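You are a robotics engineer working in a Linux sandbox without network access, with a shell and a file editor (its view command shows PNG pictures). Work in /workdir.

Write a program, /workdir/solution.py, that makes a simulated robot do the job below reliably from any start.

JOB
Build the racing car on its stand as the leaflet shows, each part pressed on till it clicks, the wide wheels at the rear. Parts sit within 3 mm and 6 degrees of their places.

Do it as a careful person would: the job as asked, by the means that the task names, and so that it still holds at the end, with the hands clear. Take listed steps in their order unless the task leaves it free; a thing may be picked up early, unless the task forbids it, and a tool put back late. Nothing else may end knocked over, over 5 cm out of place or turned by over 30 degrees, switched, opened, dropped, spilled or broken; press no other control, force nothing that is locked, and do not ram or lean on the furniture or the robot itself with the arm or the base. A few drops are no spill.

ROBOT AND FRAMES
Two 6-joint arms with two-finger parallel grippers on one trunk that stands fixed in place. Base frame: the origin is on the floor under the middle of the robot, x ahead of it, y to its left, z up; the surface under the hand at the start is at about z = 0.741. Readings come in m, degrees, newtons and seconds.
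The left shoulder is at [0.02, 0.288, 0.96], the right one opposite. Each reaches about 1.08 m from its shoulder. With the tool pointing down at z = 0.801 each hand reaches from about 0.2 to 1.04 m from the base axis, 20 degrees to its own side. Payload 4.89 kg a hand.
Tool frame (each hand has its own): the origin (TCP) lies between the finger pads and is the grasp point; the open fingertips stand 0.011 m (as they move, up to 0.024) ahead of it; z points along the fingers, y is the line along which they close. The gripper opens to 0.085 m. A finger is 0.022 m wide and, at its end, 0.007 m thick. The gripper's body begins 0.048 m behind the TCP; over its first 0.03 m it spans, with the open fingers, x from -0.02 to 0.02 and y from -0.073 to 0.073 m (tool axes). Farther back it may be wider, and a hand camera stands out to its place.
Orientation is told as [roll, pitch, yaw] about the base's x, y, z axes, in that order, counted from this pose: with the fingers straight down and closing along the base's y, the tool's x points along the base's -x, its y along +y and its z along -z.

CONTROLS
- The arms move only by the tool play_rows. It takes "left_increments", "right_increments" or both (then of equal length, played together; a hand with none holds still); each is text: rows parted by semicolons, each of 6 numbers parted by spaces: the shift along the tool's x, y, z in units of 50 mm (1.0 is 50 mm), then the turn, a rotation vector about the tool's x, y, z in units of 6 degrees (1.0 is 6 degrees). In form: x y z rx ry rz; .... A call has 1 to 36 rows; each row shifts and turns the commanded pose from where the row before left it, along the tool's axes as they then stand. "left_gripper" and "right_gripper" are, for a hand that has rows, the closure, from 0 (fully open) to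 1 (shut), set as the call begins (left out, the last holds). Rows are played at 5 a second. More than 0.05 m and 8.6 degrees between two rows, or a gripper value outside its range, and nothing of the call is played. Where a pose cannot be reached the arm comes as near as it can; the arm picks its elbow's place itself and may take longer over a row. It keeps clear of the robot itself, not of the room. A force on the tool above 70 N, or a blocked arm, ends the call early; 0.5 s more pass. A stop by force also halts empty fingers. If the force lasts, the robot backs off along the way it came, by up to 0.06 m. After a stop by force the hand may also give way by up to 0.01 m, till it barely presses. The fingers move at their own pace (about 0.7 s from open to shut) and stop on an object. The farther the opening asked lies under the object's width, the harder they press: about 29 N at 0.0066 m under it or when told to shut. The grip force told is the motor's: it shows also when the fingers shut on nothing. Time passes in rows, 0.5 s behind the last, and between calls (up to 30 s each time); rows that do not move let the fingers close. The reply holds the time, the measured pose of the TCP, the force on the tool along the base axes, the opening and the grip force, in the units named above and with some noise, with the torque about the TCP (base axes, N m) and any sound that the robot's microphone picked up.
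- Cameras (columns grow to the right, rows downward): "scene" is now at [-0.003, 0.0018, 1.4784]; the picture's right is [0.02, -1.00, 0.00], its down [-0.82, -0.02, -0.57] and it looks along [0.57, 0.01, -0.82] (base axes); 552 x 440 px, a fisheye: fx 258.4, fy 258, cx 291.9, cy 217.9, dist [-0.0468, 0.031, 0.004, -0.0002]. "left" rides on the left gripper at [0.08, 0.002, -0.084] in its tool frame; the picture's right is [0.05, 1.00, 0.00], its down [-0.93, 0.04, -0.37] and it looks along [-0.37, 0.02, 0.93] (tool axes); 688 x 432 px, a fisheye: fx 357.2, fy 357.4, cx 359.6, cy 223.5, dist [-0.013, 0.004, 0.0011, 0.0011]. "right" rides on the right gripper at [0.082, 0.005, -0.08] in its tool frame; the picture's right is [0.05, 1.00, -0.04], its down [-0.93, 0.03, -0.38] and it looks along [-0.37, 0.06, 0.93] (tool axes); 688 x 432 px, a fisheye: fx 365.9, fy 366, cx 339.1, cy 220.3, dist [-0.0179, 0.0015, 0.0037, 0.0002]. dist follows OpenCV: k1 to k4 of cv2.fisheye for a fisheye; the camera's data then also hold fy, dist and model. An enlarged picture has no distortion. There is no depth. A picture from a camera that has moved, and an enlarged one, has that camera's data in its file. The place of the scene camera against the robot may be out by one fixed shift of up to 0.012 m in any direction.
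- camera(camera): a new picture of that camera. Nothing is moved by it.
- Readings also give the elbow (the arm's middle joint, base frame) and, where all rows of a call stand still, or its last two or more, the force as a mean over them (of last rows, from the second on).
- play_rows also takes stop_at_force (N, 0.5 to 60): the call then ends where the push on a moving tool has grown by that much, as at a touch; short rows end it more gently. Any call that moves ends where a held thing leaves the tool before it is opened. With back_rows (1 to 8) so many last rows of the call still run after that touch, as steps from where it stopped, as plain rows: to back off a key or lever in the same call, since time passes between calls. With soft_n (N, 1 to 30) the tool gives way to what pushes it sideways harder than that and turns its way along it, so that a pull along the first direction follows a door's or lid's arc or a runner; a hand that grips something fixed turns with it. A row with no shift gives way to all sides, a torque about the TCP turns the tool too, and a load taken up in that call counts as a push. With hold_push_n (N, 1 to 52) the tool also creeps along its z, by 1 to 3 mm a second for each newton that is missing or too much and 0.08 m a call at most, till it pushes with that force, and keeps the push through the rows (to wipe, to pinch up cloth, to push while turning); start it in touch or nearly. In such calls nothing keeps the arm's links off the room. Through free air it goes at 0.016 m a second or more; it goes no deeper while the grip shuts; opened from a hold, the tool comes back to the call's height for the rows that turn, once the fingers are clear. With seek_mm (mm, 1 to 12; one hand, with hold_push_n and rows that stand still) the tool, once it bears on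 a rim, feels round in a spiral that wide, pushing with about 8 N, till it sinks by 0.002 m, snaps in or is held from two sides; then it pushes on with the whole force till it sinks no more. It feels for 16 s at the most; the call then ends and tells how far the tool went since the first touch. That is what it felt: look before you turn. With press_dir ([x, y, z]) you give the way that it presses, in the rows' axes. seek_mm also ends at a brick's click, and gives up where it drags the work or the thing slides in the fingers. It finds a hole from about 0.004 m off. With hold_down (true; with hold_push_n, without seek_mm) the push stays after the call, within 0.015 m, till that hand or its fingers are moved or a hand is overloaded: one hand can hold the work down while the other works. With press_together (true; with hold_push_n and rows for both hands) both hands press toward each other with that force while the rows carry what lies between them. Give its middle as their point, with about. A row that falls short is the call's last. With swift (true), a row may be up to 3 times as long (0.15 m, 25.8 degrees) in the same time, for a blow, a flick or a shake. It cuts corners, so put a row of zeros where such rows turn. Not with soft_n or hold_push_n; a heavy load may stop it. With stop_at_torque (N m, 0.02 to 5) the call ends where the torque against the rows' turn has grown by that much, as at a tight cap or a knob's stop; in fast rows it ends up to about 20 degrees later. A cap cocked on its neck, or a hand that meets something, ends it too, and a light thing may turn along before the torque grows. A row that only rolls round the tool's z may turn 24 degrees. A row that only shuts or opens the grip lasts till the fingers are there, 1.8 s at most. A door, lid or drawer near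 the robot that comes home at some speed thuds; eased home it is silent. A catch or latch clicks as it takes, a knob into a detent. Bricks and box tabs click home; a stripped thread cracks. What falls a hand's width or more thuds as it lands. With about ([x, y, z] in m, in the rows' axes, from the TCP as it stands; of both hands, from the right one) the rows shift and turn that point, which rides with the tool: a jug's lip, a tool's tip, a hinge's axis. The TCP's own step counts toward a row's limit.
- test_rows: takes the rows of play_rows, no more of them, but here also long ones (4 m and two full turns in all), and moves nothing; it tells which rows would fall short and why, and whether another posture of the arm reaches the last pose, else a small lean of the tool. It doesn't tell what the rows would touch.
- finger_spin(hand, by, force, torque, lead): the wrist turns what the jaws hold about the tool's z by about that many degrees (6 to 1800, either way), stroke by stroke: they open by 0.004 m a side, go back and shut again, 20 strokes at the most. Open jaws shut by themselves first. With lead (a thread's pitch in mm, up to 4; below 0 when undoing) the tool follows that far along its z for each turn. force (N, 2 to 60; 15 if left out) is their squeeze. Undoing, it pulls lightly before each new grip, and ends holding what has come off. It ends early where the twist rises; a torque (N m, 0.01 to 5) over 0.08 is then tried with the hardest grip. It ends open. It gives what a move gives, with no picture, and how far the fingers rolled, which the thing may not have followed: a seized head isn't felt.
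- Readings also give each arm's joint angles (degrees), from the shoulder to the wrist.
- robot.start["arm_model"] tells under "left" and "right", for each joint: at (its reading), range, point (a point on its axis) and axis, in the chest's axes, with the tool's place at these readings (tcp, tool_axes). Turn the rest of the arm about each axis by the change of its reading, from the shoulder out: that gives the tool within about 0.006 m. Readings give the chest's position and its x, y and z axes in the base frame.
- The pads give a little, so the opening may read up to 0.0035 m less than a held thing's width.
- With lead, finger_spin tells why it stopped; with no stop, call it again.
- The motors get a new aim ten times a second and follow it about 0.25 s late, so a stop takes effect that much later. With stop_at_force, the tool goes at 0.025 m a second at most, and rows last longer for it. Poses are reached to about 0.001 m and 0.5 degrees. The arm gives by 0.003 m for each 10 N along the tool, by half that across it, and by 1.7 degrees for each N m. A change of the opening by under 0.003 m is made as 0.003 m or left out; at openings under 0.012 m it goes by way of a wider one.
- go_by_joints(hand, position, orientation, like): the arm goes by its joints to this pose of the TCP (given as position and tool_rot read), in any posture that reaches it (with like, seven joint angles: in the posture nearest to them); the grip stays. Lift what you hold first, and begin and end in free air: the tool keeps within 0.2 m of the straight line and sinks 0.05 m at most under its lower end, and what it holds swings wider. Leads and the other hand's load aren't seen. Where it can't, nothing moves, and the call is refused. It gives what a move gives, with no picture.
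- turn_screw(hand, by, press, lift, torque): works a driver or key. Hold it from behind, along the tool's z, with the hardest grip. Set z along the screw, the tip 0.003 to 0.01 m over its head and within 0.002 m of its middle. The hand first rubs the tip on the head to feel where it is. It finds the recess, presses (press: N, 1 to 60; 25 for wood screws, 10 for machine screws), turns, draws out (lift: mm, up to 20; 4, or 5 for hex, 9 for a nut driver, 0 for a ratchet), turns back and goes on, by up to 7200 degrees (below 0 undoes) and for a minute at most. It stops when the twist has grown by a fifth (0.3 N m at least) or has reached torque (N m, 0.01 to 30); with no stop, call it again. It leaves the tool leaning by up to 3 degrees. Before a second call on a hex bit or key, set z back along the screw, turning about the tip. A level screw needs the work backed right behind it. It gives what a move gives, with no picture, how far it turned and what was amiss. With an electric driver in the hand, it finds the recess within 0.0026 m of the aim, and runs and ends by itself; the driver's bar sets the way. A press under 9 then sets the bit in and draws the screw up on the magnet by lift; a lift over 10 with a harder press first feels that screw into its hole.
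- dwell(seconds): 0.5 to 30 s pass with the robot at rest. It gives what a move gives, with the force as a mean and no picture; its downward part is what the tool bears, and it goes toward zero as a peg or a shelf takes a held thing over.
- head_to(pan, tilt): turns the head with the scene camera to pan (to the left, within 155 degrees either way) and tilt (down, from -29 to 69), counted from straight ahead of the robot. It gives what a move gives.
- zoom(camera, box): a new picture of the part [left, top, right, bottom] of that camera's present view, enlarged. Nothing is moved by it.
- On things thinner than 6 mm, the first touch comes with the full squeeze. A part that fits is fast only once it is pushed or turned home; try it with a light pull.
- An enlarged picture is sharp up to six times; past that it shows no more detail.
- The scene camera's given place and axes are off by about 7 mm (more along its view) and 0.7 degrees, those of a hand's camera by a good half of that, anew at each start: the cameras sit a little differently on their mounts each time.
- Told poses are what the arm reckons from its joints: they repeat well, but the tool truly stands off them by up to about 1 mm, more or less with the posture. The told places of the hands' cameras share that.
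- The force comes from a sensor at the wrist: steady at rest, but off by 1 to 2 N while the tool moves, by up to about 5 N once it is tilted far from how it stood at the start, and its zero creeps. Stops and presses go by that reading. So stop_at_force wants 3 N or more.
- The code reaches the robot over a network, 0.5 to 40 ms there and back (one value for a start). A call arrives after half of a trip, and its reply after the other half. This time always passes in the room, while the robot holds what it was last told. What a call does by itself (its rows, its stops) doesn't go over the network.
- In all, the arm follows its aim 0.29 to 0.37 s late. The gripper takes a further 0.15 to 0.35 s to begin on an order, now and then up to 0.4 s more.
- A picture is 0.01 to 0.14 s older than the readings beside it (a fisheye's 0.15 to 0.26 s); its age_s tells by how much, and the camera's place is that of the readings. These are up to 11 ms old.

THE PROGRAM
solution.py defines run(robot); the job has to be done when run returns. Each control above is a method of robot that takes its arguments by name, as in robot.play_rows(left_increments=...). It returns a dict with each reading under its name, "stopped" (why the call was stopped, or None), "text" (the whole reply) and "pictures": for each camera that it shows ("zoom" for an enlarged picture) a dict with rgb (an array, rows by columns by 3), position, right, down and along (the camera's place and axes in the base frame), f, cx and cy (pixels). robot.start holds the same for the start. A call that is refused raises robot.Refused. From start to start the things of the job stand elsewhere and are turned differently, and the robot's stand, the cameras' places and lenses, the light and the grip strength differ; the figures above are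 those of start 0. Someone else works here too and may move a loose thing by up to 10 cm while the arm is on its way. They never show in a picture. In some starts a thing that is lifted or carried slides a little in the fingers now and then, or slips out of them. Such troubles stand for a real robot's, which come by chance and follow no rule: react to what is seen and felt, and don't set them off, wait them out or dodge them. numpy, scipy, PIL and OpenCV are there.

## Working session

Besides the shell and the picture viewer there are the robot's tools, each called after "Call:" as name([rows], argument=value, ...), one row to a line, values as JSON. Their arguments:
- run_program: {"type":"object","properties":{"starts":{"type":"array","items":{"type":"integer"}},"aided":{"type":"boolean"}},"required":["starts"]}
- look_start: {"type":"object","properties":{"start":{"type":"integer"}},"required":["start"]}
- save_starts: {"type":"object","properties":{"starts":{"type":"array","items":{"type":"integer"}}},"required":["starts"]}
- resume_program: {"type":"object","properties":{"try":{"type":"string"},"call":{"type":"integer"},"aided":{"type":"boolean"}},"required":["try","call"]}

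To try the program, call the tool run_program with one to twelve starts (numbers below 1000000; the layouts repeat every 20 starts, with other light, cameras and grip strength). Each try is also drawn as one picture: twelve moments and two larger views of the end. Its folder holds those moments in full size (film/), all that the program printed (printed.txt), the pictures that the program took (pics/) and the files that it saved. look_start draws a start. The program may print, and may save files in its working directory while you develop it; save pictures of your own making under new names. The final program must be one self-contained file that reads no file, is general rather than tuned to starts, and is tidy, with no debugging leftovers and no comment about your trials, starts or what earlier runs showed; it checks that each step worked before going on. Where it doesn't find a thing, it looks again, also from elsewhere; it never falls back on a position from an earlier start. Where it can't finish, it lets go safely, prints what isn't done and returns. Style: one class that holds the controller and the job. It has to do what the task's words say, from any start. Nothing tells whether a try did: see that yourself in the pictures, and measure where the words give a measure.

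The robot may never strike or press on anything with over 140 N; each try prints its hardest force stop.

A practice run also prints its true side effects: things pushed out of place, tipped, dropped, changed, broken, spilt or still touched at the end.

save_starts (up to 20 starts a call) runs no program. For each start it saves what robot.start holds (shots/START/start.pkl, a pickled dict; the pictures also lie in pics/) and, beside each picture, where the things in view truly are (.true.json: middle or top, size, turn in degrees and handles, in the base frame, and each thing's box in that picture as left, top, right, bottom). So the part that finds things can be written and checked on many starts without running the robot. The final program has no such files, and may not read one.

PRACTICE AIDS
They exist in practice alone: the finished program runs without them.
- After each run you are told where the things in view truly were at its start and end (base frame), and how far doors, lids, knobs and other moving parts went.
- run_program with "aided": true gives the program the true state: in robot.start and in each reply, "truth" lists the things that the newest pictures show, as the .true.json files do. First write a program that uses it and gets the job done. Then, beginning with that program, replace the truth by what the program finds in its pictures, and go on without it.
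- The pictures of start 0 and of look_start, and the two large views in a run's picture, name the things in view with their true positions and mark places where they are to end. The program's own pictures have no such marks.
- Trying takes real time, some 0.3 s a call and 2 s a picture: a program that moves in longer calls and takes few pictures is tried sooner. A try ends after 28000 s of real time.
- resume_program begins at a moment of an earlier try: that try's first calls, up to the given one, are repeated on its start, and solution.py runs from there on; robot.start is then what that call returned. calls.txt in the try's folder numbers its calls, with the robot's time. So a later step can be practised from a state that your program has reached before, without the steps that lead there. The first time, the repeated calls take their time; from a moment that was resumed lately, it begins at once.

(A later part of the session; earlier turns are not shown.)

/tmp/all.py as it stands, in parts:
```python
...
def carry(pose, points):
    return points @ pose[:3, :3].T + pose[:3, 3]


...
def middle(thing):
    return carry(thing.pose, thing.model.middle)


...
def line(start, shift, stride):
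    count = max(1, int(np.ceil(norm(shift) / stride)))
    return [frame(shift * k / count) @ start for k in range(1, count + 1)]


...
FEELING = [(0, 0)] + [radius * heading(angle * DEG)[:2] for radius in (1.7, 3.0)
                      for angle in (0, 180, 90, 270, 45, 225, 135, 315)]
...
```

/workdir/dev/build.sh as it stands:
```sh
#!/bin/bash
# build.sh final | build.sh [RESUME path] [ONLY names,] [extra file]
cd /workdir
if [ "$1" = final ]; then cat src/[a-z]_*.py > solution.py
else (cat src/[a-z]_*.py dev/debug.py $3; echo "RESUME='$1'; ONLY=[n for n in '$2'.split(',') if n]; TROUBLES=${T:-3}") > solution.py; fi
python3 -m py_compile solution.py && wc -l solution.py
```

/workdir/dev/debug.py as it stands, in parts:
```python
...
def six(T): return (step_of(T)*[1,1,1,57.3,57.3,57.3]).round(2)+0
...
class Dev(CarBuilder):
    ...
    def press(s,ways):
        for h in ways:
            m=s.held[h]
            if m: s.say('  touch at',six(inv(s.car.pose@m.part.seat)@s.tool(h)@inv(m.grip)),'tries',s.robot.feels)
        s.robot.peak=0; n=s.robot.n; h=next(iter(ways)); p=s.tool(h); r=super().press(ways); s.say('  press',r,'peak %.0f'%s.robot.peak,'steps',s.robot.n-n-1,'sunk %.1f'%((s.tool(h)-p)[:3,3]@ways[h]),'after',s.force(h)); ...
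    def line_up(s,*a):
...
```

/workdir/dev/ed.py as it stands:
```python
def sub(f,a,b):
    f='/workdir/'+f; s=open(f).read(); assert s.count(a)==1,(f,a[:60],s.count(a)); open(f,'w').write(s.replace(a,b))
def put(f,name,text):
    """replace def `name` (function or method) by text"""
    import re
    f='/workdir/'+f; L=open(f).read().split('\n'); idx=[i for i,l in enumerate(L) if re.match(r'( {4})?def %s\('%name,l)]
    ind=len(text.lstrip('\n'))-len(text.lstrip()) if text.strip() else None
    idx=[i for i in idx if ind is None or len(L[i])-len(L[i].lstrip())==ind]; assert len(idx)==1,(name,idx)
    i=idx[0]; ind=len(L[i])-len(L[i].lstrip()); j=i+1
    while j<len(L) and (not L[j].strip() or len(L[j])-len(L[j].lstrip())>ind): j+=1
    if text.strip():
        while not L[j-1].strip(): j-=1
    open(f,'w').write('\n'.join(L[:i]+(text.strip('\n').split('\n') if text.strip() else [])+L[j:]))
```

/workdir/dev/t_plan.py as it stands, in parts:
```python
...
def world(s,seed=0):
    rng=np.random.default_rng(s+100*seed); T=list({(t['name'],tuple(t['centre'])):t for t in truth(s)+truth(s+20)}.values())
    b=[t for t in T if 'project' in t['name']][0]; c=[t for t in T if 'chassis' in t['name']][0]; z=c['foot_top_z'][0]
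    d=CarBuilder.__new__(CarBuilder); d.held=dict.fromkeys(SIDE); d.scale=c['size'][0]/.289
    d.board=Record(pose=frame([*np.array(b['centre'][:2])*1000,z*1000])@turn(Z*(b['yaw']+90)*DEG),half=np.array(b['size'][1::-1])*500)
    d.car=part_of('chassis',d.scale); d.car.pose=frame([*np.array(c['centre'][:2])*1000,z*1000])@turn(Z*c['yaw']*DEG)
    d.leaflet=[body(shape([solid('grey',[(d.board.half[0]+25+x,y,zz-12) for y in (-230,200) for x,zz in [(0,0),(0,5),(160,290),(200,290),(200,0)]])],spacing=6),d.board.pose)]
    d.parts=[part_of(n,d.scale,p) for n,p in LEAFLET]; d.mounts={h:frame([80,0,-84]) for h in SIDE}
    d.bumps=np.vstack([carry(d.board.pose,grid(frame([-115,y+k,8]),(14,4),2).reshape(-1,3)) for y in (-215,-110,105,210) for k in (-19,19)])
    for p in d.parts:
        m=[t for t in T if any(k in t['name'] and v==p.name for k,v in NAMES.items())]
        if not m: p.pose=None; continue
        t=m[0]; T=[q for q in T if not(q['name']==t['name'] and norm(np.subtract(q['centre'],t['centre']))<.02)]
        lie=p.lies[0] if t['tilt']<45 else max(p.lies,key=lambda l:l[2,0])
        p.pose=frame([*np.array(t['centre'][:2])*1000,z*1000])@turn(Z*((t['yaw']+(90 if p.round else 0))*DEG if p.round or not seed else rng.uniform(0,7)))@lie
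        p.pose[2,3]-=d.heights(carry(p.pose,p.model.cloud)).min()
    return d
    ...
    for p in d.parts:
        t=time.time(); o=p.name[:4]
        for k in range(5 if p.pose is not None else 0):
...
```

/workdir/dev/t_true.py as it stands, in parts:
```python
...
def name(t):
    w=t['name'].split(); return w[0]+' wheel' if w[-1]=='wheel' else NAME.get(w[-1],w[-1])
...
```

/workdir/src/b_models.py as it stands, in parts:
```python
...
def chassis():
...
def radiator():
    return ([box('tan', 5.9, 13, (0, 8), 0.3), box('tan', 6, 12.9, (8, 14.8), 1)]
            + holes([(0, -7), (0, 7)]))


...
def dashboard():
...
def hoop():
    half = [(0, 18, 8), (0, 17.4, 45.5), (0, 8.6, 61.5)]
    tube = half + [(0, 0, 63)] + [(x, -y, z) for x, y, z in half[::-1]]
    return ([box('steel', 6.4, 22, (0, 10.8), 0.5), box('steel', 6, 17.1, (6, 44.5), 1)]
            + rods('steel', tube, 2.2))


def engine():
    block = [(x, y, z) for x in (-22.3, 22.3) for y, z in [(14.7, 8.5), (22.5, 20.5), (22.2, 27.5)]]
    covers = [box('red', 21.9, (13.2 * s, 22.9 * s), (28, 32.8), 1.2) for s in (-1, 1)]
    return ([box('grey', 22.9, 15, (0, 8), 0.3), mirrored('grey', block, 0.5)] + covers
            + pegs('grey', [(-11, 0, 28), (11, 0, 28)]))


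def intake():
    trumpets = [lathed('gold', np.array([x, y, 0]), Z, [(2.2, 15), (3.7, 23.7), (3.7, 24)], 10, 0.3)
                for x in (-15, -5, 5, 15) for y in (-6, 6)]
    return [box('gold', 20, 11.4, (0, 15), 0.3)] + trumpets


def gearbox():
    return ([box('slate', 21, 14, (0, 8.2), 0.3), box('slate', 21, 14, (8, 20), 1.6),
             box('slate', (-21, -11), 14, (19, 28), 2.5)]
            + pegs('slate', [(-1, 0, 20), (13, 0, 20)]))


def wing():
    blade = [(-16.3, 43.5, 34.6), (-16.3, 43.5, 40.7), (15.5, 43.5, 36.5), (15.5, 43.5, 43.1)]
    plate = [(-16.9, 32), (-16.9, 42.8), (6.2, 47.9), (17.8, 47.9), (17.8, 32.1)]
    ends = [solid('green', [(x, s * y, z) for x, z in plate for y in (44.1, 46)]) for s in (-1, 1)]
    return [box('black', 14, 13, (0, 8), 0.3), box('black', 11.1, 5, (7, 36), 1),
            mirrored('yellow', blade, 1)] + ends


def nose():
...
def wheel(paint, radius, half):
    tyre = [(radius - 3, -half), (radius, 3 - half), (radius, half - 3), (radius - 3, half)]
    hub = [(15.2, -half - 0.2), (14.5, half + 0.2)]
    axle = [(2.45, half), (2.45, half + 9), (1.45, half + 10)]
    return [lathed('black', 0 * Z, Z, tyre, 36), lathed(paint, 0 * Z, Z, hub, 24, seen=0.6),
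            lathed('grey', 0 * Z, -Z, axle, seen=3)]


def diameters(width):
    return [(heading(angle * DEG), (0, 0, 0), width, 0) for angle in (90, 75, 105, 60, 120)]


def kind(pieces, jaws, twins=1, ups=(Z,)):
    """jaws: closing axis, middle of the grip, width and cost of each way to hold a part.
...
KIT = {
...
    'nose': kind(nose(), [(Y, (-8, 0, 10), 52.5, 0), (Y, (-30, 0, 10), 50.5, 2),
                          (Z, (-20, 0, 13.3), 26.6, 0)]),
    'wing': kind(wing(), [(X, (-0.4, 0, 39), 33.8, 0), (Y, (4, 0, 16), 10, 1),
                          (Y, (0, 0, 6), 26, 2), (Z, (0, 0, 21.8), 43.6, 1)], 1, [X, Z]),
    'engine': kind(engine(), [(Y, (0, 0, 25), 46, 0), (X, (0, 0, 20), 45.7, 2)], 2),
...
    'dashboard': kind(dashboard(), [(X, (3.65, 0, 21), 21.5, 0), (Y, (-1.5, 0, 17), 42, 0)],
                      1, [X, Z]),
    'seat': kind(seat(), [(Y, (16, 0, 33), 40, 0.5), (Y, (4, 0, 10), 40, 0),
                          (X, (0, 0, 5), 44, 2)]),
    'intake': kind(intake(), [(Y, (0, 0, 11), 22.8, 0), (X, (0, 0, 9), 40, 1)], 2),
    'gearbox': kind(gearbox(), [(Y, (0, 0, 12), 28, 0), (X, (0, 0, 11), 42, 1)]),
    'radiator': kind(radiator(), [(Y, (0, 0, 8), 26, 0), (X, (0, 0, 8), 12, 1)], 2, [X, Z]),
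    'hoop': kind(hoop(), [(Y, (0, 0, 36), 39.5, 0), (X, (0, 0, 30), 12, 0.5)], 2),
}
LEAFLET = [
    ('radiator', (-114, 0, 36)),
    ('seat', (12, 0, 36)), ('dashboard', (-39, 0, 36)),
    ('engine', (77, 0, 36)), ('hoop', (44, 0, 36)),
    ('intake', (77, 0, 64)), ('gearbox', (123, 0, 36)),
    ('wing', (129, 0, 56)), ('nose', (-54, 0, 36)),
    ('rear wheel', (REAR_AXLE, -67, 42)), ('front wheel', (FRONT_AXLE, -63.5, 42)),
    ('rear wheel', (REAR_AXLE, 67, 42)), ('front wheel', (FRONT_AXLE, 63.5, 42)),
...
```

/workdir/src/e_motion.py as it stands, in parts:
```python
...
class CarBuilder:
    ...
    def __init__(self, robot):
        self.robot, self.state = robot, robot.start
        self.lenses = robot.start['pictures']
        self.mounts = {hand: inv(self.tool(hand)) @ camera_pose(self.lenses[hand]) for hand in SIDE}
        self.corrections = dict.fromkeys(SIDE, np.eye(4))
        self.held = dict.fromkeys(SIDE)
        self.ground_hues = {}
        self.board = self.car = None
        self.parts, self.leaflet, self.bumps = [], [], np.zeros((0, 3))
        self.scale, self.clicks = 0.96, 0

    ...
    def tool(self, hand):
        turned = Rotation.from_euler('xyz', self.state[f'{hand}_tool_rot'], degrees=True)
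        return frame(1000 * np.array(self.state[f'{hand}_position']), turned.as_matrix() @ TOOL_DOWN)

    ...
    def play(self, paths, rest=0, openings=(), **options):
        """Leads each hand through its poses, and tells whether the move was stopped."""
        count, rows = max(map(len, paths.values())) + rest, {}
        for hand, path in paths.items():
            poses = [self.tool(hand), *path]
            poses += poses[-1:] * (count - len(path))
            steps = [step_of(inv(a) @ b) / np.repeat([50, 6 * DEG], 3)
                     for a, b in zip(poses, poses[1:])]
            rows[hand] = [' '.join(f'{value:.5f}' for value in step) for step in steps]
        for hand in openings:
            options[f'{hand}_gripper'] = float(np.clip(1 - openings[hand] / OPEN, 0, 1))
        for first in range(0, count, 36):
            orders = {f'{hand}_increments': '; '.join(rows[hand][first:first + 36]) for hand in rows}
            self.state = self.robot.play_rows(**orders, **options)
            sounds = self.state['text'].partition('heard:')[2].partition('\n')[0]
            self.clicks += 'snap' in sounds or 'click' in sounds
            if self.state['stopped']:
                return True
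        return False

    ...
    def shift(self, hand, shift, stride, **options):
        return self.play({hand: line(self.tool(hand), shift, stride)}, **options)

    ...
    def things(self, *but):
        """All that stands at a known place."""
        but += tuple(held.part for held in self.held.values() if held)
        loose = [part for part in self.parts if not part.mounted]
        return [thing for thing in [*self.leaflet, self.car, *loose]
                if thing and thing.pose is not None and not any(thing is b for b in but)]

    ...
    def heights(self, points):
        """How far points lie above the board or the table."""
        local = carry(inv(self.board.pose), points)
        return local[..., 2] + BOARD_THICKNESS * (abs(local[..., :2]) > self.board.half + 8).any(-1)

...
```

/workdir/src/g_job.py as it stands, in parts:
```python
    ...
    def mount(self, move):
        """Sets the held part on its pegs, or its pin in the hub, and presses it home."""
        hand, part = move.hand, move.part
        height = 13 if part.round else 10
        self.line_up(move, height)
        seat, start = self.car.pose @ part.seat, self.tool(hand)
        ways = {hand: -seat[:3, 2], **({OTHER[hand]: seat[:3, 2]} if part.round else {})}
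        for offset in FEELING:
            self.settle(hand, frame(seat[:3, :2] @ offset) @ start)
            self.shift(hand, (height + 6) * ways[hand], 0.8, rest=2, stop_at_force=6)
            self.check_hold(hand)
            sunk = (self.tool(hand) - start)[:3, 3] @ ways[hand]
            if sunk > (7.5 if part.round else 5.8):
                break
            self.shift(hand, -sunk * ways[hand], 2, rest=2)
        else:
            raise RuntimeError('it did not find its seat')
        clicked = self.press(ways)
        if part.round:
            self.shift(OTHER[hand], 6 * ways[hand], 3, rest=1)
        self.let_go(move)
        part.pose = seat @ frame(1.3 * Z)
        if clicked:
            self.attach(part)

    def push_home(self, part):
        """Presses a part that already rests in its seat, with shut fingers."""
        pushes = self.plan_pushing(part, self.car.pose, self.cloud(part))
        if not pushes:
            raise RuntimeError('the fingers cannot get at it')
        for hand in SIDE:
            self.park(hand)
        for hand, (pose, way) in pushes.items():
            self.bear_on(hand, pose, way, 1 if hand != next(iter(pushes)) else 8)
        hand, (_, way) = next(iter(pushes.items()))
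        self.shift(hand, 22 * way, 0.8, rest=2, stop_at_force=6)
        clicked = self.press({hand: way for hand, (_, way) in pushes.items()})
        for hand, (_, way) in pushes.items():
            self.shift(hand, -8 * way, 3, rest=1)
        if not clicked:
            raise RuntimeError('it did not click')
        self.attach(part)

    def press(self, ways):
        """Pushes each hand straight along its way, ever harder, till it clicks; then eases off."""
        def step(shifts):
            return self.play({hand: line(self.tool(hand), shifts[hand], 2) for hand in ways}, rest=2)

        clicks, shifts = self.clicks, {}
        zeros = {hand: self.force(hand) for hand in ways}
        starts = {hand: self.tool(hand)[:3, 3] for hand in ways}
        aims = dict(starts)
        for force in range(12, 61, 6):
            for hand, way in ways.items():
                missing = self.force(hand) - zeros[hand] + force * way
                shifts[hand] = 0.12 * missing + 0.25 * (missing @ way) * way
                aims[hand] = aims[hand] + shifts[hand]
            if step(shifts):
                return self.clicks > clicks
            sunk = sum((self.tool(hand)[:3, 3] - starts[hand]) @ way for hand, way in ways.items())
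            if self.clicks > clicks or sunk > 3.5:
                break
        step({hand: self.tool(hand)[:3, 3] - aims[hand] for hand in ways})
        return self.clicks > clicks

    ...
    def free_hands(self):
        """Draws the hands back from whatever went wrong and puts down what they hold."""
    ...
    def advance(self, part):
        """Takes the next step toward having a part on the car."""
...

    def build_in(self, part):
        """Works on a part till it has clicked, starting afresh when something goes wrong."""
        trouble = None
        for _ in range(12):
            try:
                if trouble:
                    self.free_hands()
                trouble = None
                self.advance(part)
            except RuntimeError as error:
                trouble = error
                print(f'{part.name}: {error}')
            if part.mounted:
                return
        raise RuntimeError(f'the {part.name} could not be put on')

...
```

View /workdir/pics/m.png

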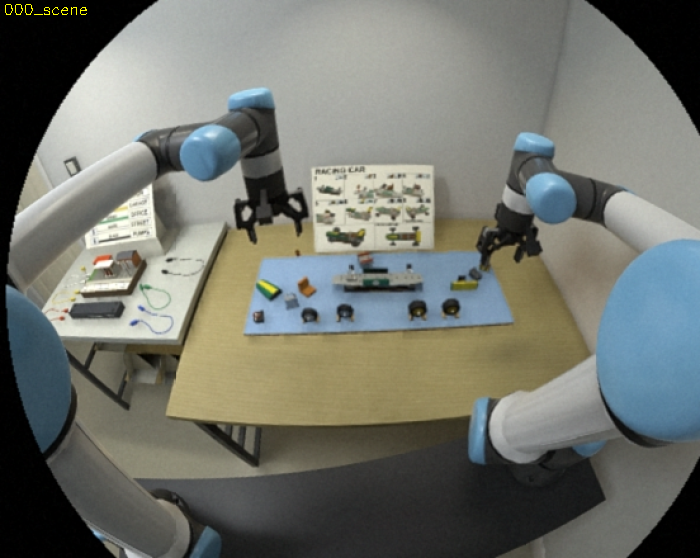

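```bash
cd /workdir/dev; python3 - <<'E'
from ed import *
import re
s=open('/workdir/src/b_models.py').read()
a=s.index("KIT = {"); b=s.index("LEAFLET = [")
s=s[:a]+'''KIT = {
    'chassis': kind(chassis(), [(Y, (6, 0, 50), 56, 0)]),
    'nose': kind(nose(), [(Y, (-8, 0, 10), 53, 0), (Y, (-30, 0, 10), 50.5, 2),
                          (Z, (-20, 0, 13.3), 26.6, 1)]),
    'wing': kind(wing(), [(X, (-0.4, 0, 39), 33.8, 0), (Y, (4, 0, 16), 10, 1),
                          (Y, (0, 0, 6), 26, 2), (Z, (0, 0, 21.8), 43.6, 1)], 1, [X, Z]),
    'engine': kind(engine(), [(Y, (0, 0, 25), 46, 0), (X, (0, 0, 20), 45.7, 2),
                              (Z, (0, 0, 17), 34, 2)], 2),
    'rear wheel': kind(wheel('gold', 27.95, 13), diameters(55.9), 24, [X]),
    'front wheel': kind(wheel('steel', 24.9, 9.5), diameters(49.8), 24, [X]),
    'dashboard': kind(dashboard(), [(X, (3.65, 0, 21), 21.5, 0), (Y, (-1.5, 0, 17), 42, 0),
                                    (Z, (-1.5, 0, 16.4), 32.9, 1)], 1, [X, Z]),
    'seat': kind(seat(), [(Y, (16, 0, 33), 40, 0.5), (Y, (4, 0, 10), 40, 0),
                          (X, (0, 0, 5), 44, 2), (Z, (17, 0, 22), 44, 2)]),
    'intake': kind(intake(), [(Y, (0, 0, 11), 22.8, 0), (X, (0, 0, 9), 40, 1),
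                              (Z, (0, 0, 12), 24, 3)], 2),
    'gearbox': kind(gearbox(), [(Y, (0, 0, 12), 28, 0), (X, (0, 0, 11), 42, 1),
                                (Z, (-8, 0, 14), 28, 2)]),
    'radiator': kind(radiator(), [(Y, (0, 0, 8), 26, 0), (X, (0, 0, 8), 12, 1),
                                  (Z, (0, 0, 7.4), 14.8, 1)], 2, [X, Z]),
    'hoop': kind(hoop(), [(Y, (0, 0, 36), 39.5, 0), (X, (0, 0, 30), 12, 0.5),
                          (Y, (0, 0, 5), 44, 1), (Z, (0, 0, 32.6), 65.2, 2)], 2),
}
'''+s[b:]
open('/workdir/src/b_models.py','w').write(s)
sub('src/g_job.py',"""        for offset in FEELING:
""","""        self.clicked = False
        for offset in FEELING:
""")
sub('src/g_job.py',"if sunk > (7.5 if part.round else 5.8):","if self.clicked or sunk > (7.5 if part.round else 5.8):")
sub('src/g_job.py',"        clicked = self.press(ways)\n","        self.press(ways)\n")
sub('src/g_job.py',"        if clicked:\n","        if self.clicked:\n")
sub('src/g_job.py',"""        self.shift(hand, 22 * way, 0.8, rest=2, stop_at_force=6)
        clicked = self.press(""","""        self.clicked = False
        self.shift(hand, 22 * way, 0.8, rest=2, stop_at_force=6)
        self.press(""")
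sub('src/g_job.py',"        if not clicked:\n","        if not self.clicked:\n")
put('src/g_job.py','press','''
    def press(self, ways):
        """Pushes each hand straight along its way, ever harder, till it clicks; then eases off."""
        def step(shifts):
            return self.play({hand: line(self.tool(hand), shifts[hand], 2) for hand in ways}, rest=2)

        zeros = {hand: self.force(hand) for hand in ways}
        starts = {hand: self.tool(hand)[:3, 3] for hand in ways}
        aims, shifts = dict(starts), {}
        for force in range(12, 61, 6):
            sunk = sum((self.tool(hand)[:3, 3] - starts[hand]) @ way for hand, way in ways.items())
            if self.clicked or sunk > 3.5:
                break
            for hand, way in ways.items():
                missing = self.force(hand) - zeros[hand] + force * way
                shifts[hand] = 0.12 * missing + 0.25 * (missing @ way) * way
                aims[hand] = aims[hand] + shifts[hand]
            if step(shifts):
                return
        step({hand: self.tool(hand)[:3, 3] - aims[hand] for hand in ways})
''')
sub('src/e_motion.py',"self.scale, self.clicks = 0.96, 0","self.scale, self.clicked = 0.96, False")
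sub('src/e_motion.py',"self.clicks += 'snap'","self.clicked |= 'snap'")
put('src/g_job.py','build_in','''
    def choose_nearer(self, part):
        """Of two like parts, takes the one that lies nearer to the seat."""
        for other in self.things(part, self.car, *self.leaflet):
            if other.name == part.name and part.pose is not None:
                seat = (self.car.pose @ part.seat)[:3, 3]
                if norm(middle(other) - seat) < norm(middle(part) - seat):
                    part.pose, other.pose = other.pose, part.pose

    def build_in(self, part):
        """Works on a part till it has clicked, starting afresh when something goes wrong."""
        self.choose_nearer(part)
        troubled = False
        for _ in range(12):
            try:
                if troubled:
                    self.free_hands()
                troubled = False
                self.advance(part)
            except (RuntimeError, self.robot.Refused) as error:
                troubled = True
                print(f'{part.name}: {error}')
            if part.mounted:
                return
        raise RuntimeError(f'the {part.name} could not be put on')
''')
sub('dev/t_plan.py',"        t=time.time(); o=p.name[:4]","        t=time.time(); o=p.name[:4]; d.choose_nearer(p)")
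sub('dev/t_survey.py',"    for p in d.parts:","    out.append(np.round([(carry(inv(P)@d.board.pose,np.r_[d.board.half*e,0])[:2]-half*e)@e for e in np.array([(1,0),(-1,0),(0,1),(0,-1)])]+[six(inv(P)@d.board.pose)[5]],1))\n    for p in d.parts[:0]:")
E
python3 t_survey.py 0 21 22 24 25 > o1 & (python3 t_survey.py 27 29 30 31; python3 t_plan.py "[1]" 0); wait; cat o1; sed -i 's/d.parts\[:0\]/d.parts/' t_survey.py
```

```text
27 46 [   6. -220.  437.] 1.0006 300 [-2.4  0.9  0.2 -3.7 -0. ]
29 38 [   4. -217.  434.] 0.9989 231 [-2.7 -2.8 -3.  -4.5 -0. ]
30 44 [   6. -217.  434.] 1.001 219 [-2.4 -0.6 -2.9 -2.3 -0.4]
31 44 [  21. -217.  434.] 1.0004 116 [-1.2 -1.3 -2.5 -1.5  0. ]
1 [ 685 -195 -101] 74s radi:l15/15c13:l29/60c25 hoop(14s)
0 39 [  32. -271.  437.] 1.0013 127 [-2.7 -1.3 -3.1 -3.4  0. ]
21 48 [  27. -220.  446.] 0.9998 100 [-1.5 -1.1 -1.1 -2.  -0.4]
22 56 [  10. -187.  446.] 1.0027 901 [ 6.9 -0.9 -0.6 -0.9  0. ]
24 53 [   6. -220.  437.] 1.0033 265 [-1.8 -1.2  1.2 -2.2 -0. ]
25 51 [   6. -238.  434.] 0.9986 213 [-1.4 -0.6 -0.2 -0.5  0.7]
```

```bash
cd /workdir/dev; sed -i 's/self.board.half + 8/self.board.half + 7/' ../src/e_motion.py; sed -i "s/r=super().press(ways); s.say('  press',r,/r=super().press(ways); s.say('  press',s.clicked,/" debug.py; cat > summ.py <<'E'
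#!/usr/bin/env python3
import sys,glob,re
for pat in sys.argv[1:]:
  for R in sorted(glob.glob('/workdir/runs/%s*'%pat),key=lambda r:int(r.split('start')[1])):
    out=[]; cur=''
    try: L=open(R+'/out.txt').read().split('\n')
    except OSError: continue
    for l in L:
        w=l.split()
        if len(w)<2: continue
        if w[1]=='pick': cur+=w[2][0].lower()
        elif w[1]=='touch' and int(w[-1])>1: cur+='~%s'%w[-1]
        elif w[1]=='press': cur+=('+' if w[2]=='True' else '-')+w[4]
        elif w[1]=='MOUNTED': out.append(cur); cur=''
        elif w[1]=='TROUBLE': cur+=' <%s %s> '%(w[0],' '.join(x.split(':')[0] for x in w[2:]))
        elif 'NOT THERE' in l: cur+=' <%s not there> '%w[0]
        elif w[1]=='survey': cur+='[S%s] '%(l.split('missing')[1] if not l.endswith('[]') else '')
        elif 'Error' in l or 'Refused' in l: cur+=' !!'+l[-200:]
    print(R.split('/')[-1],*out,cur,'|',L[-2].split()[0])
E
chmod +x summ.py; T=4 ./build.sh
```

```text
2048 solution.py
```

Call:
run_program(starts=[1,2,3,4,5,6], aided=true)

```text
start 1: the program ran to its end; ended at 1300 s after 544 calls; force stops 0; side effects: none; picture: runs/022_start1/film.png
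truly, at the start (base frame, m): racing car chassis middle [0.685, -0.195, 0.788], turned -101.0 degrees; copper radiator middle [0.911, 0.041, 0.755], turned -79.0 degrees; green nose cowl middle [0.741, 0.146, 0.774], turned -141.0 degrees; tan racing seat middle [0.709, 0.019, 0.782], turned 39.0 degrees; black dashboard middle [0.632, 0.174, 0.771], turned 85.0 degrees; silver roll hoop middle [0.655, 0.07, 0.791], turned 10.0 degrees; racing engine middle [0.793, -0.179, 0.777], turned -84.0 degrees; gold intake block middle [0.69, -0.572, 0.772], turned -132.0 degrees; grey gearbox middle [0.66, -0.52, 0.774], turned -159.0 degrees; yellow rear wing middle [0.628, -0.459, 0.776], turned -9.0 degrees; front racing wheel middle [0.59, 0.021, 0.784], turned 77.0 degrees; front racing wheel middle [0.583, -0.078, 0.784], turned 72.0 degrees; rear racing wheel middle [0.547, -0.28, 0.787], turned 81.0 degrees; rear racing wheel middle [0.531, -0.376, 0.787], turned 81.0 degrees; blue project board middle [0.679, -0.198, 0.759], turned -99.0 degrees
truly, at the end (base frame, m): racing car chassis middle [0.684, -0.201, 0.788], turned -100.0 degrees; copper radiator middle [0.702, -0.094, 0.802], turned 80.0 degrees; green nose cowl middle [0.699, -0.111, 0.808], turned -99.0 degrees; tan racing seat middle [0.682, -0.211, 0.816], turned -100.0 degrees; black dashboard middle [0.689, -0.167, 0.81], turned -100.0 degrees; silver roll hoop middle [0.677, -0.241, 0.825], turned 80.0 degrees; racing engine middle [0.672, -0.272, 0.811], turned -100.0 degrees; gold intake block middle [0.672, -0.272, 0.833], turned -100.0 degrees; grey gearbox middle [0.664, -0.315, 0.808], turned -99.0 degrees; yellow rear wing middle [0.663, -0.321, 0.836], turned -99.0 degrees; front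 racing wheel middle [0.752, -0.131, 0.8], turned 80.0 degrees; front racing wheel middle [0.642, -0.113, 0.8], turned -100.0 degrees; rear racing wheel middle [0.609, -0.289, 0.8], turned -100.0 degrees; rear racing wheel middle [0.725, -0.309, 0.8], turned 80.0 degrees; blue lead middle [0.655, 0.523, 0.794]; blue plug middle [0.664, 0.62, 0.798], turned -76.0 degrees
radiator: it is no longer where it lay

start 2: the program ran to its end; ended at 44 s after 36 calls; force stops 0; side effects: none; picture: runs/022_start2/film.png
truly, at the start (base frame, m): racing car chassis middle [0.685, 0.014, 0.789], turned -171.0 degrees; copper radiator middle [0.73, 0.373, 0.766], turned -102.0 degrees; green nose cowl middle [0.719, 0.203, 0.774], turned -54.0 degrees; tan racing seat middle [0.62, 0.357, 0.782], turned 167.0 degrees; black dashboard middle [0.508, 0.284, 0.771], turned 17.0 degrees; silver roll hoop middle [0.618, 0.284, 0.792], turned 19.0 degrees; racing engine middle [0.808, -0.076, 0.777], turned -111.0 degrees; gold intake block middle [0.796, -0.231, 0.772], turned -133.0 degrees; grey gearbox middle [0.758, -0.338, 0.774], turned 47.0 degrees; yellow rear wing middle [0.935, -0.287, 0.776], turned 59.0 degrees; front racing wheel middle [0.559, 0.221, 0.785], turned 86.0 degrees; front racing wheel middle [0.562, 0.119, 0.785], turned 14.0 degrees; rear racing wheel middle [0.595, -0.09, 0.788], turned 100.0 degrees; rear racing wheel middle [0.604, -0.189, 0.788], turned 101.0 degrees
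truly, at the end (base frame, m): racing car chassis middle [0.685, 0.014, 0.789], turned -171.0 degrees; copper radiator middle [0.73, 0.373, 0.766], turned -102.0 degrees; green nose cowl middle [0.719, 0.203, 0.774], turned -54.0 degrees; tan racing seat middle [0.62, 0.357, 0.782], turned 167.0 degrees; black dashboard middle [0.508, 0.284, 0.771], turned 17.0 degrees; silver roll hoop middle [0.618, 0.284, 0.792], turned 19.0 degrees; racing engine middle [0.808, -0.076, 0.777], turned -111.0 degrees; gold intake block middle [0.796, -0.231, 0.772], turned -133.0 degrees; grey gearbox middle [0.758, -0.338, 0.774], turned 47.0 degrees; yellow rear wing middle [0.935, -0.287, 0.776], turned 59.0 degrees; front racing wheel middle [0.559, 0.221, 0.785], turned 86.0 degrees; front racing wheel middle [0.562, 0.119, 0.785], turned 14.0 degrees; rear racing wheel middle [0.595, -0.09, 0.788], turned 100.0 degrees; rear racing wheel middle [0.604, -0.189, 0.788], turned 101.0 degrees; blue project board middle [0.706, 0.034, 0.758], turned -80.0 degrees; blue lead middle [0.38, 0.707, 0.786]
exception

start 3: the program ran to its end; ended at 1246 s after 526 calls; force stops 0; side effects: none; picture: runs/022_start3/film.png
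truly, at the start (base frame, m): racing car chassis middle [0.618, -0.026, 0.771], turned 95.0 degrees; copper radiator middle [0.601, 0.37, 0.749], turned 95.0 degrees; green nose cowl middle [0.669, 0.295, 0.756], turned -105.0 degrees; tan racing seat middle [0.696, 0.386, 0.764], turned -98.0 degrees; black dashboard middle [0.501, 0.407, 0.753], turned -49.0 degrees; silver roll hoop middle [0.574, 0.342, 0.774], turned 23.0 degrees; racing engine middle [0.741, 0.034, 0.76], turned -75.0 degrees; gold intake block middle [0.607, -0.289, 0.754], turned 22.0 degrees; grey gearbox middle [0.777, -0.223, 0.756], turned 174.0 degrees; yellow rear wing middle [0.779, -0.311, 0.759], turned 167.0 degrees; front racing wheel middle [0.503, 0.25, 0.767], turned 180.0 degrees; front racing wheel middle [0.507, 0.159, 0.767], turned -162.0 degrees; rear racing wheel middle [0.521, -0.047, 0.769], turned 88.0 degrees; rear racing wheel middle [0.516, -0.145, 0.769], turned 91.0 degrees; blue project board middle [0.631, 0.059, 0.741], turned -89.0 degrees
truly, at the end (base frame, m): racing car chassis middle [0.619, -0.027, 0.771], turned 94.0 degrees; copper radiator middle [0.626, -0.136, 0.784], turned 94.0 degrees; green nose cowl middle [0.625, -0.119, 0.791], turned 94.0 degrees; tan racing seat middle [0.618, -0.017, 0.798], turned 94.0 degrees; black dashboard middle [0.621, -0.061, 0.793], turned 94.0 degrees; silver roll hoop middle [0.616, 0.014, 0.808], turned 94.0 degrees; racing engine middle [0.614, 0.045, 0.794], turned -86.0 degrees; gold intake block middle [0.614, 0.045, 0.815], turned 94.0 degrees; grey gearbox middle [0.611, 0.088, 0.791], turned 93.0 degrees; yellow rear wing middle [0.611, 0.095, 0.819], turned 94.0 degrees; front racing wheel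 middle [0.568, -0.111, 0.783], turned -86.0 degrees; front racing wheel middle [0.68, -0.104, 0.783], turned 94.0 degrees; rear racing wheel middle [0.671, 0.076, 0.783], turned 94.0 degrees; rear racing wheel middle [0.553, 0.068, 0.783], turned -86.0 degrees

start 4: the program ran to its end; ended at 403 s after 179 calls; force stops 0; side effects: the hand isn't clear of racer tub; picture: runs/022_start4/film.png
truly, at the start (base frame, m): racing car chassis middle [0.762, -0.154, 0.772], turned 66.0 degrees; copper radiator middle [0.804, 0.093, 0.749], turned -167.0 degrees; green nose cowl middle [0.836, 0.204, 0.757], turned -123.0 degrees; tan racing seat middle [0.902, 0.15, 0.765], turned -90.0 degrees; black dashboard middle [0.596, 0.108, 0.742], turned 13.0 degrees; silver roll hoop middle [0.752, 0.194, 0.775], turned -135.0 degrees; racing engine middle [0.803, -0.347, 0.761], turned -85.0 degrees; gold intake block middle [0.751, -0.444, 0.755], turned 157.0 degrees; grey gearbox middle [0.633, -0.357, 0.757], turned 46.0 degrees; yellow rear wing middle [0.829, -0.443, 0.76], turned 152.0 degrees; front racing wheel middle [0.68, 0.118, 0.768], turned -35.0 degrees; front racing wheel middle [0.664, 0.013, 0.768], turned 78.0 degrees; rear racing wheel middle [0.597, -0.197, 0.771], turned 77.0 degrees; rear racing wheel middle [0.573, -0.297, 0.771], turned 77.0 degrees; blue project board middle [0.742, -0.12, 0.741], turned -103.0 degrees
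truly, at the end (base frame, m): racing car chassis middle [0.763, -0.152, 0.772], turned 68.0 degrees; copper radiator middle [0.721, -0.257, 0.788], turned -111.0 degrees; green nose cowl middle [0.836, 0.204, 0.757], turned -123.0 degrees; tan racing seat middle [0.902, 0.151, 0.765], turned -90.0 degrees; black dashboard middle [0.596, 0.108, 0.742], turned 13.0 degrees; silver roll hoop middle [0.752, 0.194, 0.775], turned -135.0 degrees; racing engine middle [0.803, -0.347, 0.761], turned -85.0 degrees; gold intake block middle [0.752, -0.444, 0.755], turned 157.0 degrees; grey gearbox middle [0.633, -0.357, 0.757], turned 46.0 degrees; yellow rear wing middle [0.829, -0.443, 0.76], turned 152.0 degrees; front racing wheel middle [0.68, 0.118, 0.768], turned -35.0 degrees; front racing wheel middle [0.664, 0.013, 0.768], turned 78.0 degrees; rear racing wheel middle [0.597, -0.197, 0.771], turned 77.0 degrees; rear racing wheel middle [0.573, -0.297, 0.771], turned 77.0 degrees; blue project board middle [0.742, -0.119, 0.741], turned -103.0 degrees; racing car leaflet middle [1.019, -0.185, 0.864], turned -103.0 degrees
radiator: it did not click
radiator: it did not click
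radiator: it did not click
exception

start 5: the program ran to its end; ended at 1246 s after 491 calls; force stops 0; side effects: racer wheel2 is still touched; picture: runs/022_start5/film.png
truly, at the start (base frame, m): racing car chassis middle [0.741, -0.094, 0.781], turned -117.0 degrees; copper radiator middle [0.862, 0.183, 0.759], turned 54.0 degrees; green nose cowl middle [0.911, 0.092, 0.766], turned 78.0 degrees; tan racing seat middle [0.792, 0.149, 0.774], turned -27.0 degrees; black dashboard middle [0.608, -0.087, 0.763], turned -22.0 degrees; silver roll hoop middle [0.731, 0.209, 0.784], turned -46.0 degrees; racing engine middle [0.805, -0.258, 0.77], turned 18.0 degrees; gold intake block middle [0.752, -0.349, 0.764], turned -116.0 degrees; grey gearbox middle [0.698, -0.274, 0.766], turned -79.0 degrees; yellow rear wing middle [0.801, -0.495, 0.769], turned -139.0 degrees; front racing wheel middle [0.65, 0.129, 0.777], turned 79.0 degrees; front racing wheel middle [0.632, 0.031, 0.777], turned 79.0 degrees; rear racing wheel middle [0.59, -0.175, 0.78], turned 79.0 degrees; rear racing wheel middle [0.572, -0.274, 0.78], turned 79.0 degrees; blue project board middle [0.73, -0.094, 0.751], turned -101.0 degrees
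truly, at the end (base frame, m): racing car chassis middle [0.742, -0.048, 0.781], turned -119.0 degrees; copper radiator middle [0.797, 0.051, 0.796], turned -119.0 degrees; green nose cowl middle [0.788, 0.036, 0.802], turned -119.0 degrees; tan racing seat middle [0.737, -0.058, 0.81], turned -118.0 degrees; black dashboard middle [0.759, -0.017, 0.805], turned -119.0 degrees; silver roll hoop middle [0.721, -0.085, 0.82], turned -119.0 degrees; racing engine middle [0.705, -0.114, 0.806], turned 61.0 degrees; gold intake block middle [0.705, -0.114, 0.828], turned -118.0 degrees; grey gearbox middle [0.683, -0.154, 0.802], turned -119.0 degrees; yellow rear wing middle [0.68, -0.159, 0.832], turned -119.0 degrees; front racing wheel middle [0.65, 0.129, 0.777], turned 79.0 degrees; front racing wheel middle [0.632, 0.031, 0.777], turned 79.0 degrees; rear racing wheel middle [0.626, -0.151, 0.882], turned -118.0 degrees; rear racing wheel middle [0.572, -0.274, 0.78], turned 79.0 degrees; blue project board middle [0.73, -0.095, 0.751], turned -101.0 degrees; racing car leaflet middle [1.005, -0.166, 0.874], turned -100.0 degrees
rear wheel: the hand met something
rear wheel: the hand met something
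rear wheel: the hand met something
exception

start 6: the program ran to its end; ended at 1631 s after 711 calls; force stops 0; side effects: none; picture: runs/022_start6/film.png
truly, at the start (base frame, m): racing car chassis middle [0.774, -0.169, 0.783], turned -113.0 degrees; copper radiator middle [0.915, 0.17, 0.761], turned -82.0 degrees; green nose cowl middle [0.866, 0.035, 0.769], turned 12.0 degrees; tan racing seat middle [0.822, 0.172, 0.776], turned 129.0 degrees; black dashboard middle [0.703, 0.126, 0.765], turned -174.0 degrees; silver roll hoop middle [0.75, 0.096, 0.786], turned -111.0 degrees; racing engine middle [0.86, -0.307, 0.772], turned 9.0 degrees; gold intake block middle [0.859, -0.537, 0.767], turned -171.0 degrees; grey gearbox middle [0.816, -0.407, 0.768], turned 28.0 degrees; yellow rear wing middle [0.709, -0.501, 0.771], turned 86.0 degrees; front racing wheel middle [0.68, 0.053, 0.779], turned 83.0 degrees; front racing wheel middle [0.662, -0.047, 0.779], turned -88.0 degrees; rear racing wheel middle [0.627, -0.259, 0.782], turned 80.0 degrees; rear racing wheel middle [0.616, -0.36, 0.782], turned 81.0 degrees
truly, at the end (base frame, m): racing car chassis middle [0.773, -0.167, 0.783], turned -115.0 degrees; copper radiator middle [0.822, -0.065, 0.798], turned 64.0 degrees; green nose cowl middle [0.814, -0.081, 0.804], turned -116.0 degrees; tan racing seat middle [0.769, -0.177, 0.812], turned -117.0 degrees; black dashboard middle [0.789, -0.135, 0.806], turned -115.0 degrees; silver roll hoop middle [0.755, -0.206, 0.822], turned -116.0 degrees; racing engine middle [0.741, -0.235, 0.807], turned 65.0 degrees; gold intake block middle [0.741, -0.235, 0.83], turned -116.0 degrees; grey gearbox middle [0.722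, -0.276, 0.804], turned -115.0 degrees; yellow rear wing middle [0.719, -0.282, 0.834], turned -115.0 degrees; front racing wheel middle [0.861, -0.117, 0.796], turned 65.0 degrees; front racing wheel middle [0.757, -0.067, 0.796], turned -115.0 degrees; rear racing wheel middle [0.674, -0.234, 0.796], turned -115.0 degrees; rear racing wheel middle [0.784, -0.287, 0.796], turned 65.0 degrees
radiator: it did not click
radiator: it did not click
gearbox: it did not find its seat
```

```bash
cd /workdir; dev/summ.py 022
```

```text
022_start1 [S] rr <#72 pick pick it is no longer where it lay>  <#79 not there> rr+1 s+40 dd+21 e+17 h+32 i+45 g+39 ww+16 n+16 r+47 f+40 r+43 f+51  | #541
022_start2  !!#36 get_ready:2035 get_ready:1910 survey:2001 survey:1399 find_car:1416 RuntimeError('the car was not found') | #36
022_start3 [S] rr+22 s-49+47 dd+17 e+16 h+18 i+36 g+23 ww+1 n+39 r+18 f+19 r~5+19 f+21  | #523
022_start4 [S] rr-39-47 <#115 push_home it did not click> -40 <#136 push_home it did not click> -47 <#158 push_home it did not click> -40 <#179 push_home it did not click>  !!#179 build_in:2037 build_in:1944 advance:2026 ValueError('enough') | #179
022_start5 [S] rr+13  <#94 not there> s~7+45 ddd+46 e+22 h+42 i+21 g+1 ww+3 n+48 r <#417 mount line_up line_up bear_on travel settle the hand met something> r <#443 mount line_up line_up go travel settle the hand met something> r <#466 mount line_up line_up go travel settle the hand met something> r <#491 mount line_up line_up go travel settle the hand met something>  !!#491 build_in:2037 build_in:1944 advance:2026 ValueError('enough') | #491
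022_start6 [S] rr~6-28-42 <#131 push_home it did not click> -42 <#153 push_home it did not click> +41 s-18+44 ddd+15 e-26+39 h+20 i+20 g <#467 mount it did not find its seat> g+28 ww+2 n+14 r+21 f+21 r+25 f+27  | #708
```

```bash
cd /workdir/runs; sed -n '1p;7,24p' 022_start4/out.txt | cut -c1-170; grep -A12 -E '^(83|104) ' 022_start4/log.txt | grep -v '^##' | cut -c1-150
```

```text
#42 survey scale 0.9848 car [ 761.81 -154.32  743.76   66.02] bumps 229 missing []
#69 inspect radiator [765. 107. 751.] up [0. 0. 1.] moved 0.6 180 [0.1 0.2 0.5] m0.67
#69 pick radiator right w25.6+14 tip [0. 0. 5.] z [ 0.  0. -1.] x [-1.  0.  0.] slant 0 0
#76   held w25.6 fix [-0.12  0.27 -0.01  0.    0.    0.11] match 0.81
#79   sight [ 1.53  0.03 -0.89  0.06 -2.43  0.05] m [0.64 0.77 0.74 0.39 0.38 0.55]
#79   car [-0.04  0.26 -0.31 -0.03] m0.64 len674
#83   sight [-0.13  0.28 -0.03  0.16  0.07  0.06] m [0.78 0.74 0.73 0.42 0.4  0.53]
#83   car [-0.17 -0.04 -0.05  0.05] m0.64 len459
#84   touch at [-0.15 -0.13  0.3  -0.09 -0.15  0.35] tries 1
#91   press False peak 39 steps 6 sunk 2.2 after [1.2 4.6 4.5]
#99 inspect radiator [ 717. -258.  791.] up [-0.07 -0.03  1.  ] moved 3.5 4 [ 0.4 -2.2 -2.8] m0.49
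#102   car [-2.31  1.32  0.13  1.39] m0.55 len859
#114   press False peak 47 steps 7 sunk 2.5 after [-0.9  2.5  5.9]
#115 TROUBLE push_home:1860 it did not click
#122 inspect radiator [ 718. -258.  789.] up [-0.08 -0.05  1.  ] moved 2.5 5 [ 0.3 -1.1 -0.6] m0.46
#125   car [ 1.62 -2.07  0.17 -0.77] m0.55 len865
#135   press False peak 40 steps 6 sunk 1.4 after [0.1 2.5 6.9]
#136 TROUBLE push_home:1860 it did not click
#143 inspect radiator [ 718. -258.  788.] up [0. 0. 1.] moved 1.3 7 [ 0.6 -0.8  0.5] m0.69
83 zoom {'camera': 'right', 'box': [158, 94, 496, 432]}
84 play t206 right_=22 stop_a=6 r p[ 715.1 -258.5  809.7] r[-0.3 -2.4 66.2] F[-0.1  0.3  1.4] T[ 0.   -0.06 -0.01] w25.6 g72 stopped in row 17 (right 
85 play t208 right_=5 r p[ 715.4 -258.4  809.5] r[-0.4 -2.4 66.2] F[-1.6 -0.3  8.8] T[0.02 0.   0.  ] w25.6 g73  
86 play t209 right_=4 r p[ 715.4 -258.9  809. ] r[-0.4 -2.4 66.2] F[-4.5 -0.5 18.2] T[0.03 0.1  0.  ] w25.6 g72  
87 play t210 right_=4 r p[ 715.  -259.7  808.5] r[-0.6 -2.4 66.2] F[-4.5 -1.9 22.9] T[ 0.01  0.14 -0.01] w25.6 g72  
88 play t212 right_=4 r p[ 714.9 -260.1  808.2] r[-0.7 -2.4 66.2] F[-6.3 -3.5 27.8] T[ 0.02  0.06 -0.01] w25.6 g73  
89 play t213 right_=4 r p[ 714.4 -261.5  807.5] r[-0.9 -2.3 66.1] F[-7.6 -6.7 33.8] T[-0.09  0.07  0.01] w25.6 g72  
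90 play t215 right_=4 r p[ 713.6 -263.9  805.8] r[-0.9 -2.3 66.1] F[ -7.2 -10.3  37.1] T[-0.04  0.14 -0.01] w25.6 g73  
91 play t218 right_=11 r p[ 714.7 -262.2  807.5] r[-0.5 -2.8 66.3] F[1.2 4.6 4.5] T[ 0.22 -0.11  0.02] w25.6 g73  
--
104 play t249 right_=4 stop_a=6 r p[ 715.8 -261.3  826.5] r[ -0.1  -0.1 -22.9] F[-0.5 -0.2  0.4] T[ 0.03 -0.06  0.01] w0.0 g63  
105 play t251 right_=3 stop_a=6 r p[ 715.8 -261.3  825.6] r[ -0.1  -0.1 -22.9] F[-0.2 -0.6  0.3] T[ 0.09 -0.02  0.  ] w0.0 g62  
106 play t254 right_=30 stop_a=6 r p[ 715.9 -261.2  818.9] r[ -0.1  -0.1 -22.9] F[-0.8 -0.3  1. ] T[ 0.06 -0.11 -0.01] w0.0 g71 stopped in row 14 (rig
107 play t256 right_=5 r p[ 716.  -261.3  818.7] r[ -0.1  -0.2 -22.9] F[-3.3 -0.8 11. ] T[ 0.05 -0.02  0.01] w0.0 g71  
108 play t257 right_=4 r p[ 716.1 -261.3  818.7] r[ -0.1  -0.2 -22.8] F[-4.5 -0.8 15.6] T[0.02 0.01 0.02] w0.0 g70  
109 play t258 right_=4 r p[ 715.9 -261.6  818.4] r[  0.   -0.4 -22.8] F[-5.  -2.1 23.1] T[0.05 0.03 0.03] w0.0 g71  
110 play t260 right_=4 r p[ 715.8 -262.3  818. ] r[  0.   -0.4 -22.8] F[-6.2 -2.7 27.2] T[0.03 0.1  0.04] w0.0 g70  
111 play t261 right_=4 r p[ 715.4 -263.9  817.3] r[ -0.2  -0.4 -22.7] F[-8.5 -5.  33.8] T[-0.05  0.14  0.09] w0.0 g71  
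112 play t263 right_=4 r p[ 714.3 -265.3  816. ] r[ -0.3  -0.7 -22.6] F[-8.4 -8.3 37.7] T[-0.08  0.19  0.18] w0.0 g71  
113 play t264 right_=5 r p[ 713.2 -267.9  814. ] r[ -0.6  -0.8 -22.5] F[-11.1 -13.2  43.7] T[-0.23  0.24  0.29] w0.0 g71  
114 play t268 right_=13 r p[ 714.3 -268.   816.4] r[  0.2  -0.2 -22.9] F[-0.9  2.5  5.9] T[ 0.12 -0.11  0.01] w0.0 g63  
115 play t269 right_=4 r p[ 713.3 -269.2  821.5] r[ -0.1  -0.1 -22.9] F[-0.4 -0.4 -0.1] T[ 0.07 -0.06 -0.01] w0.0 g63  
```

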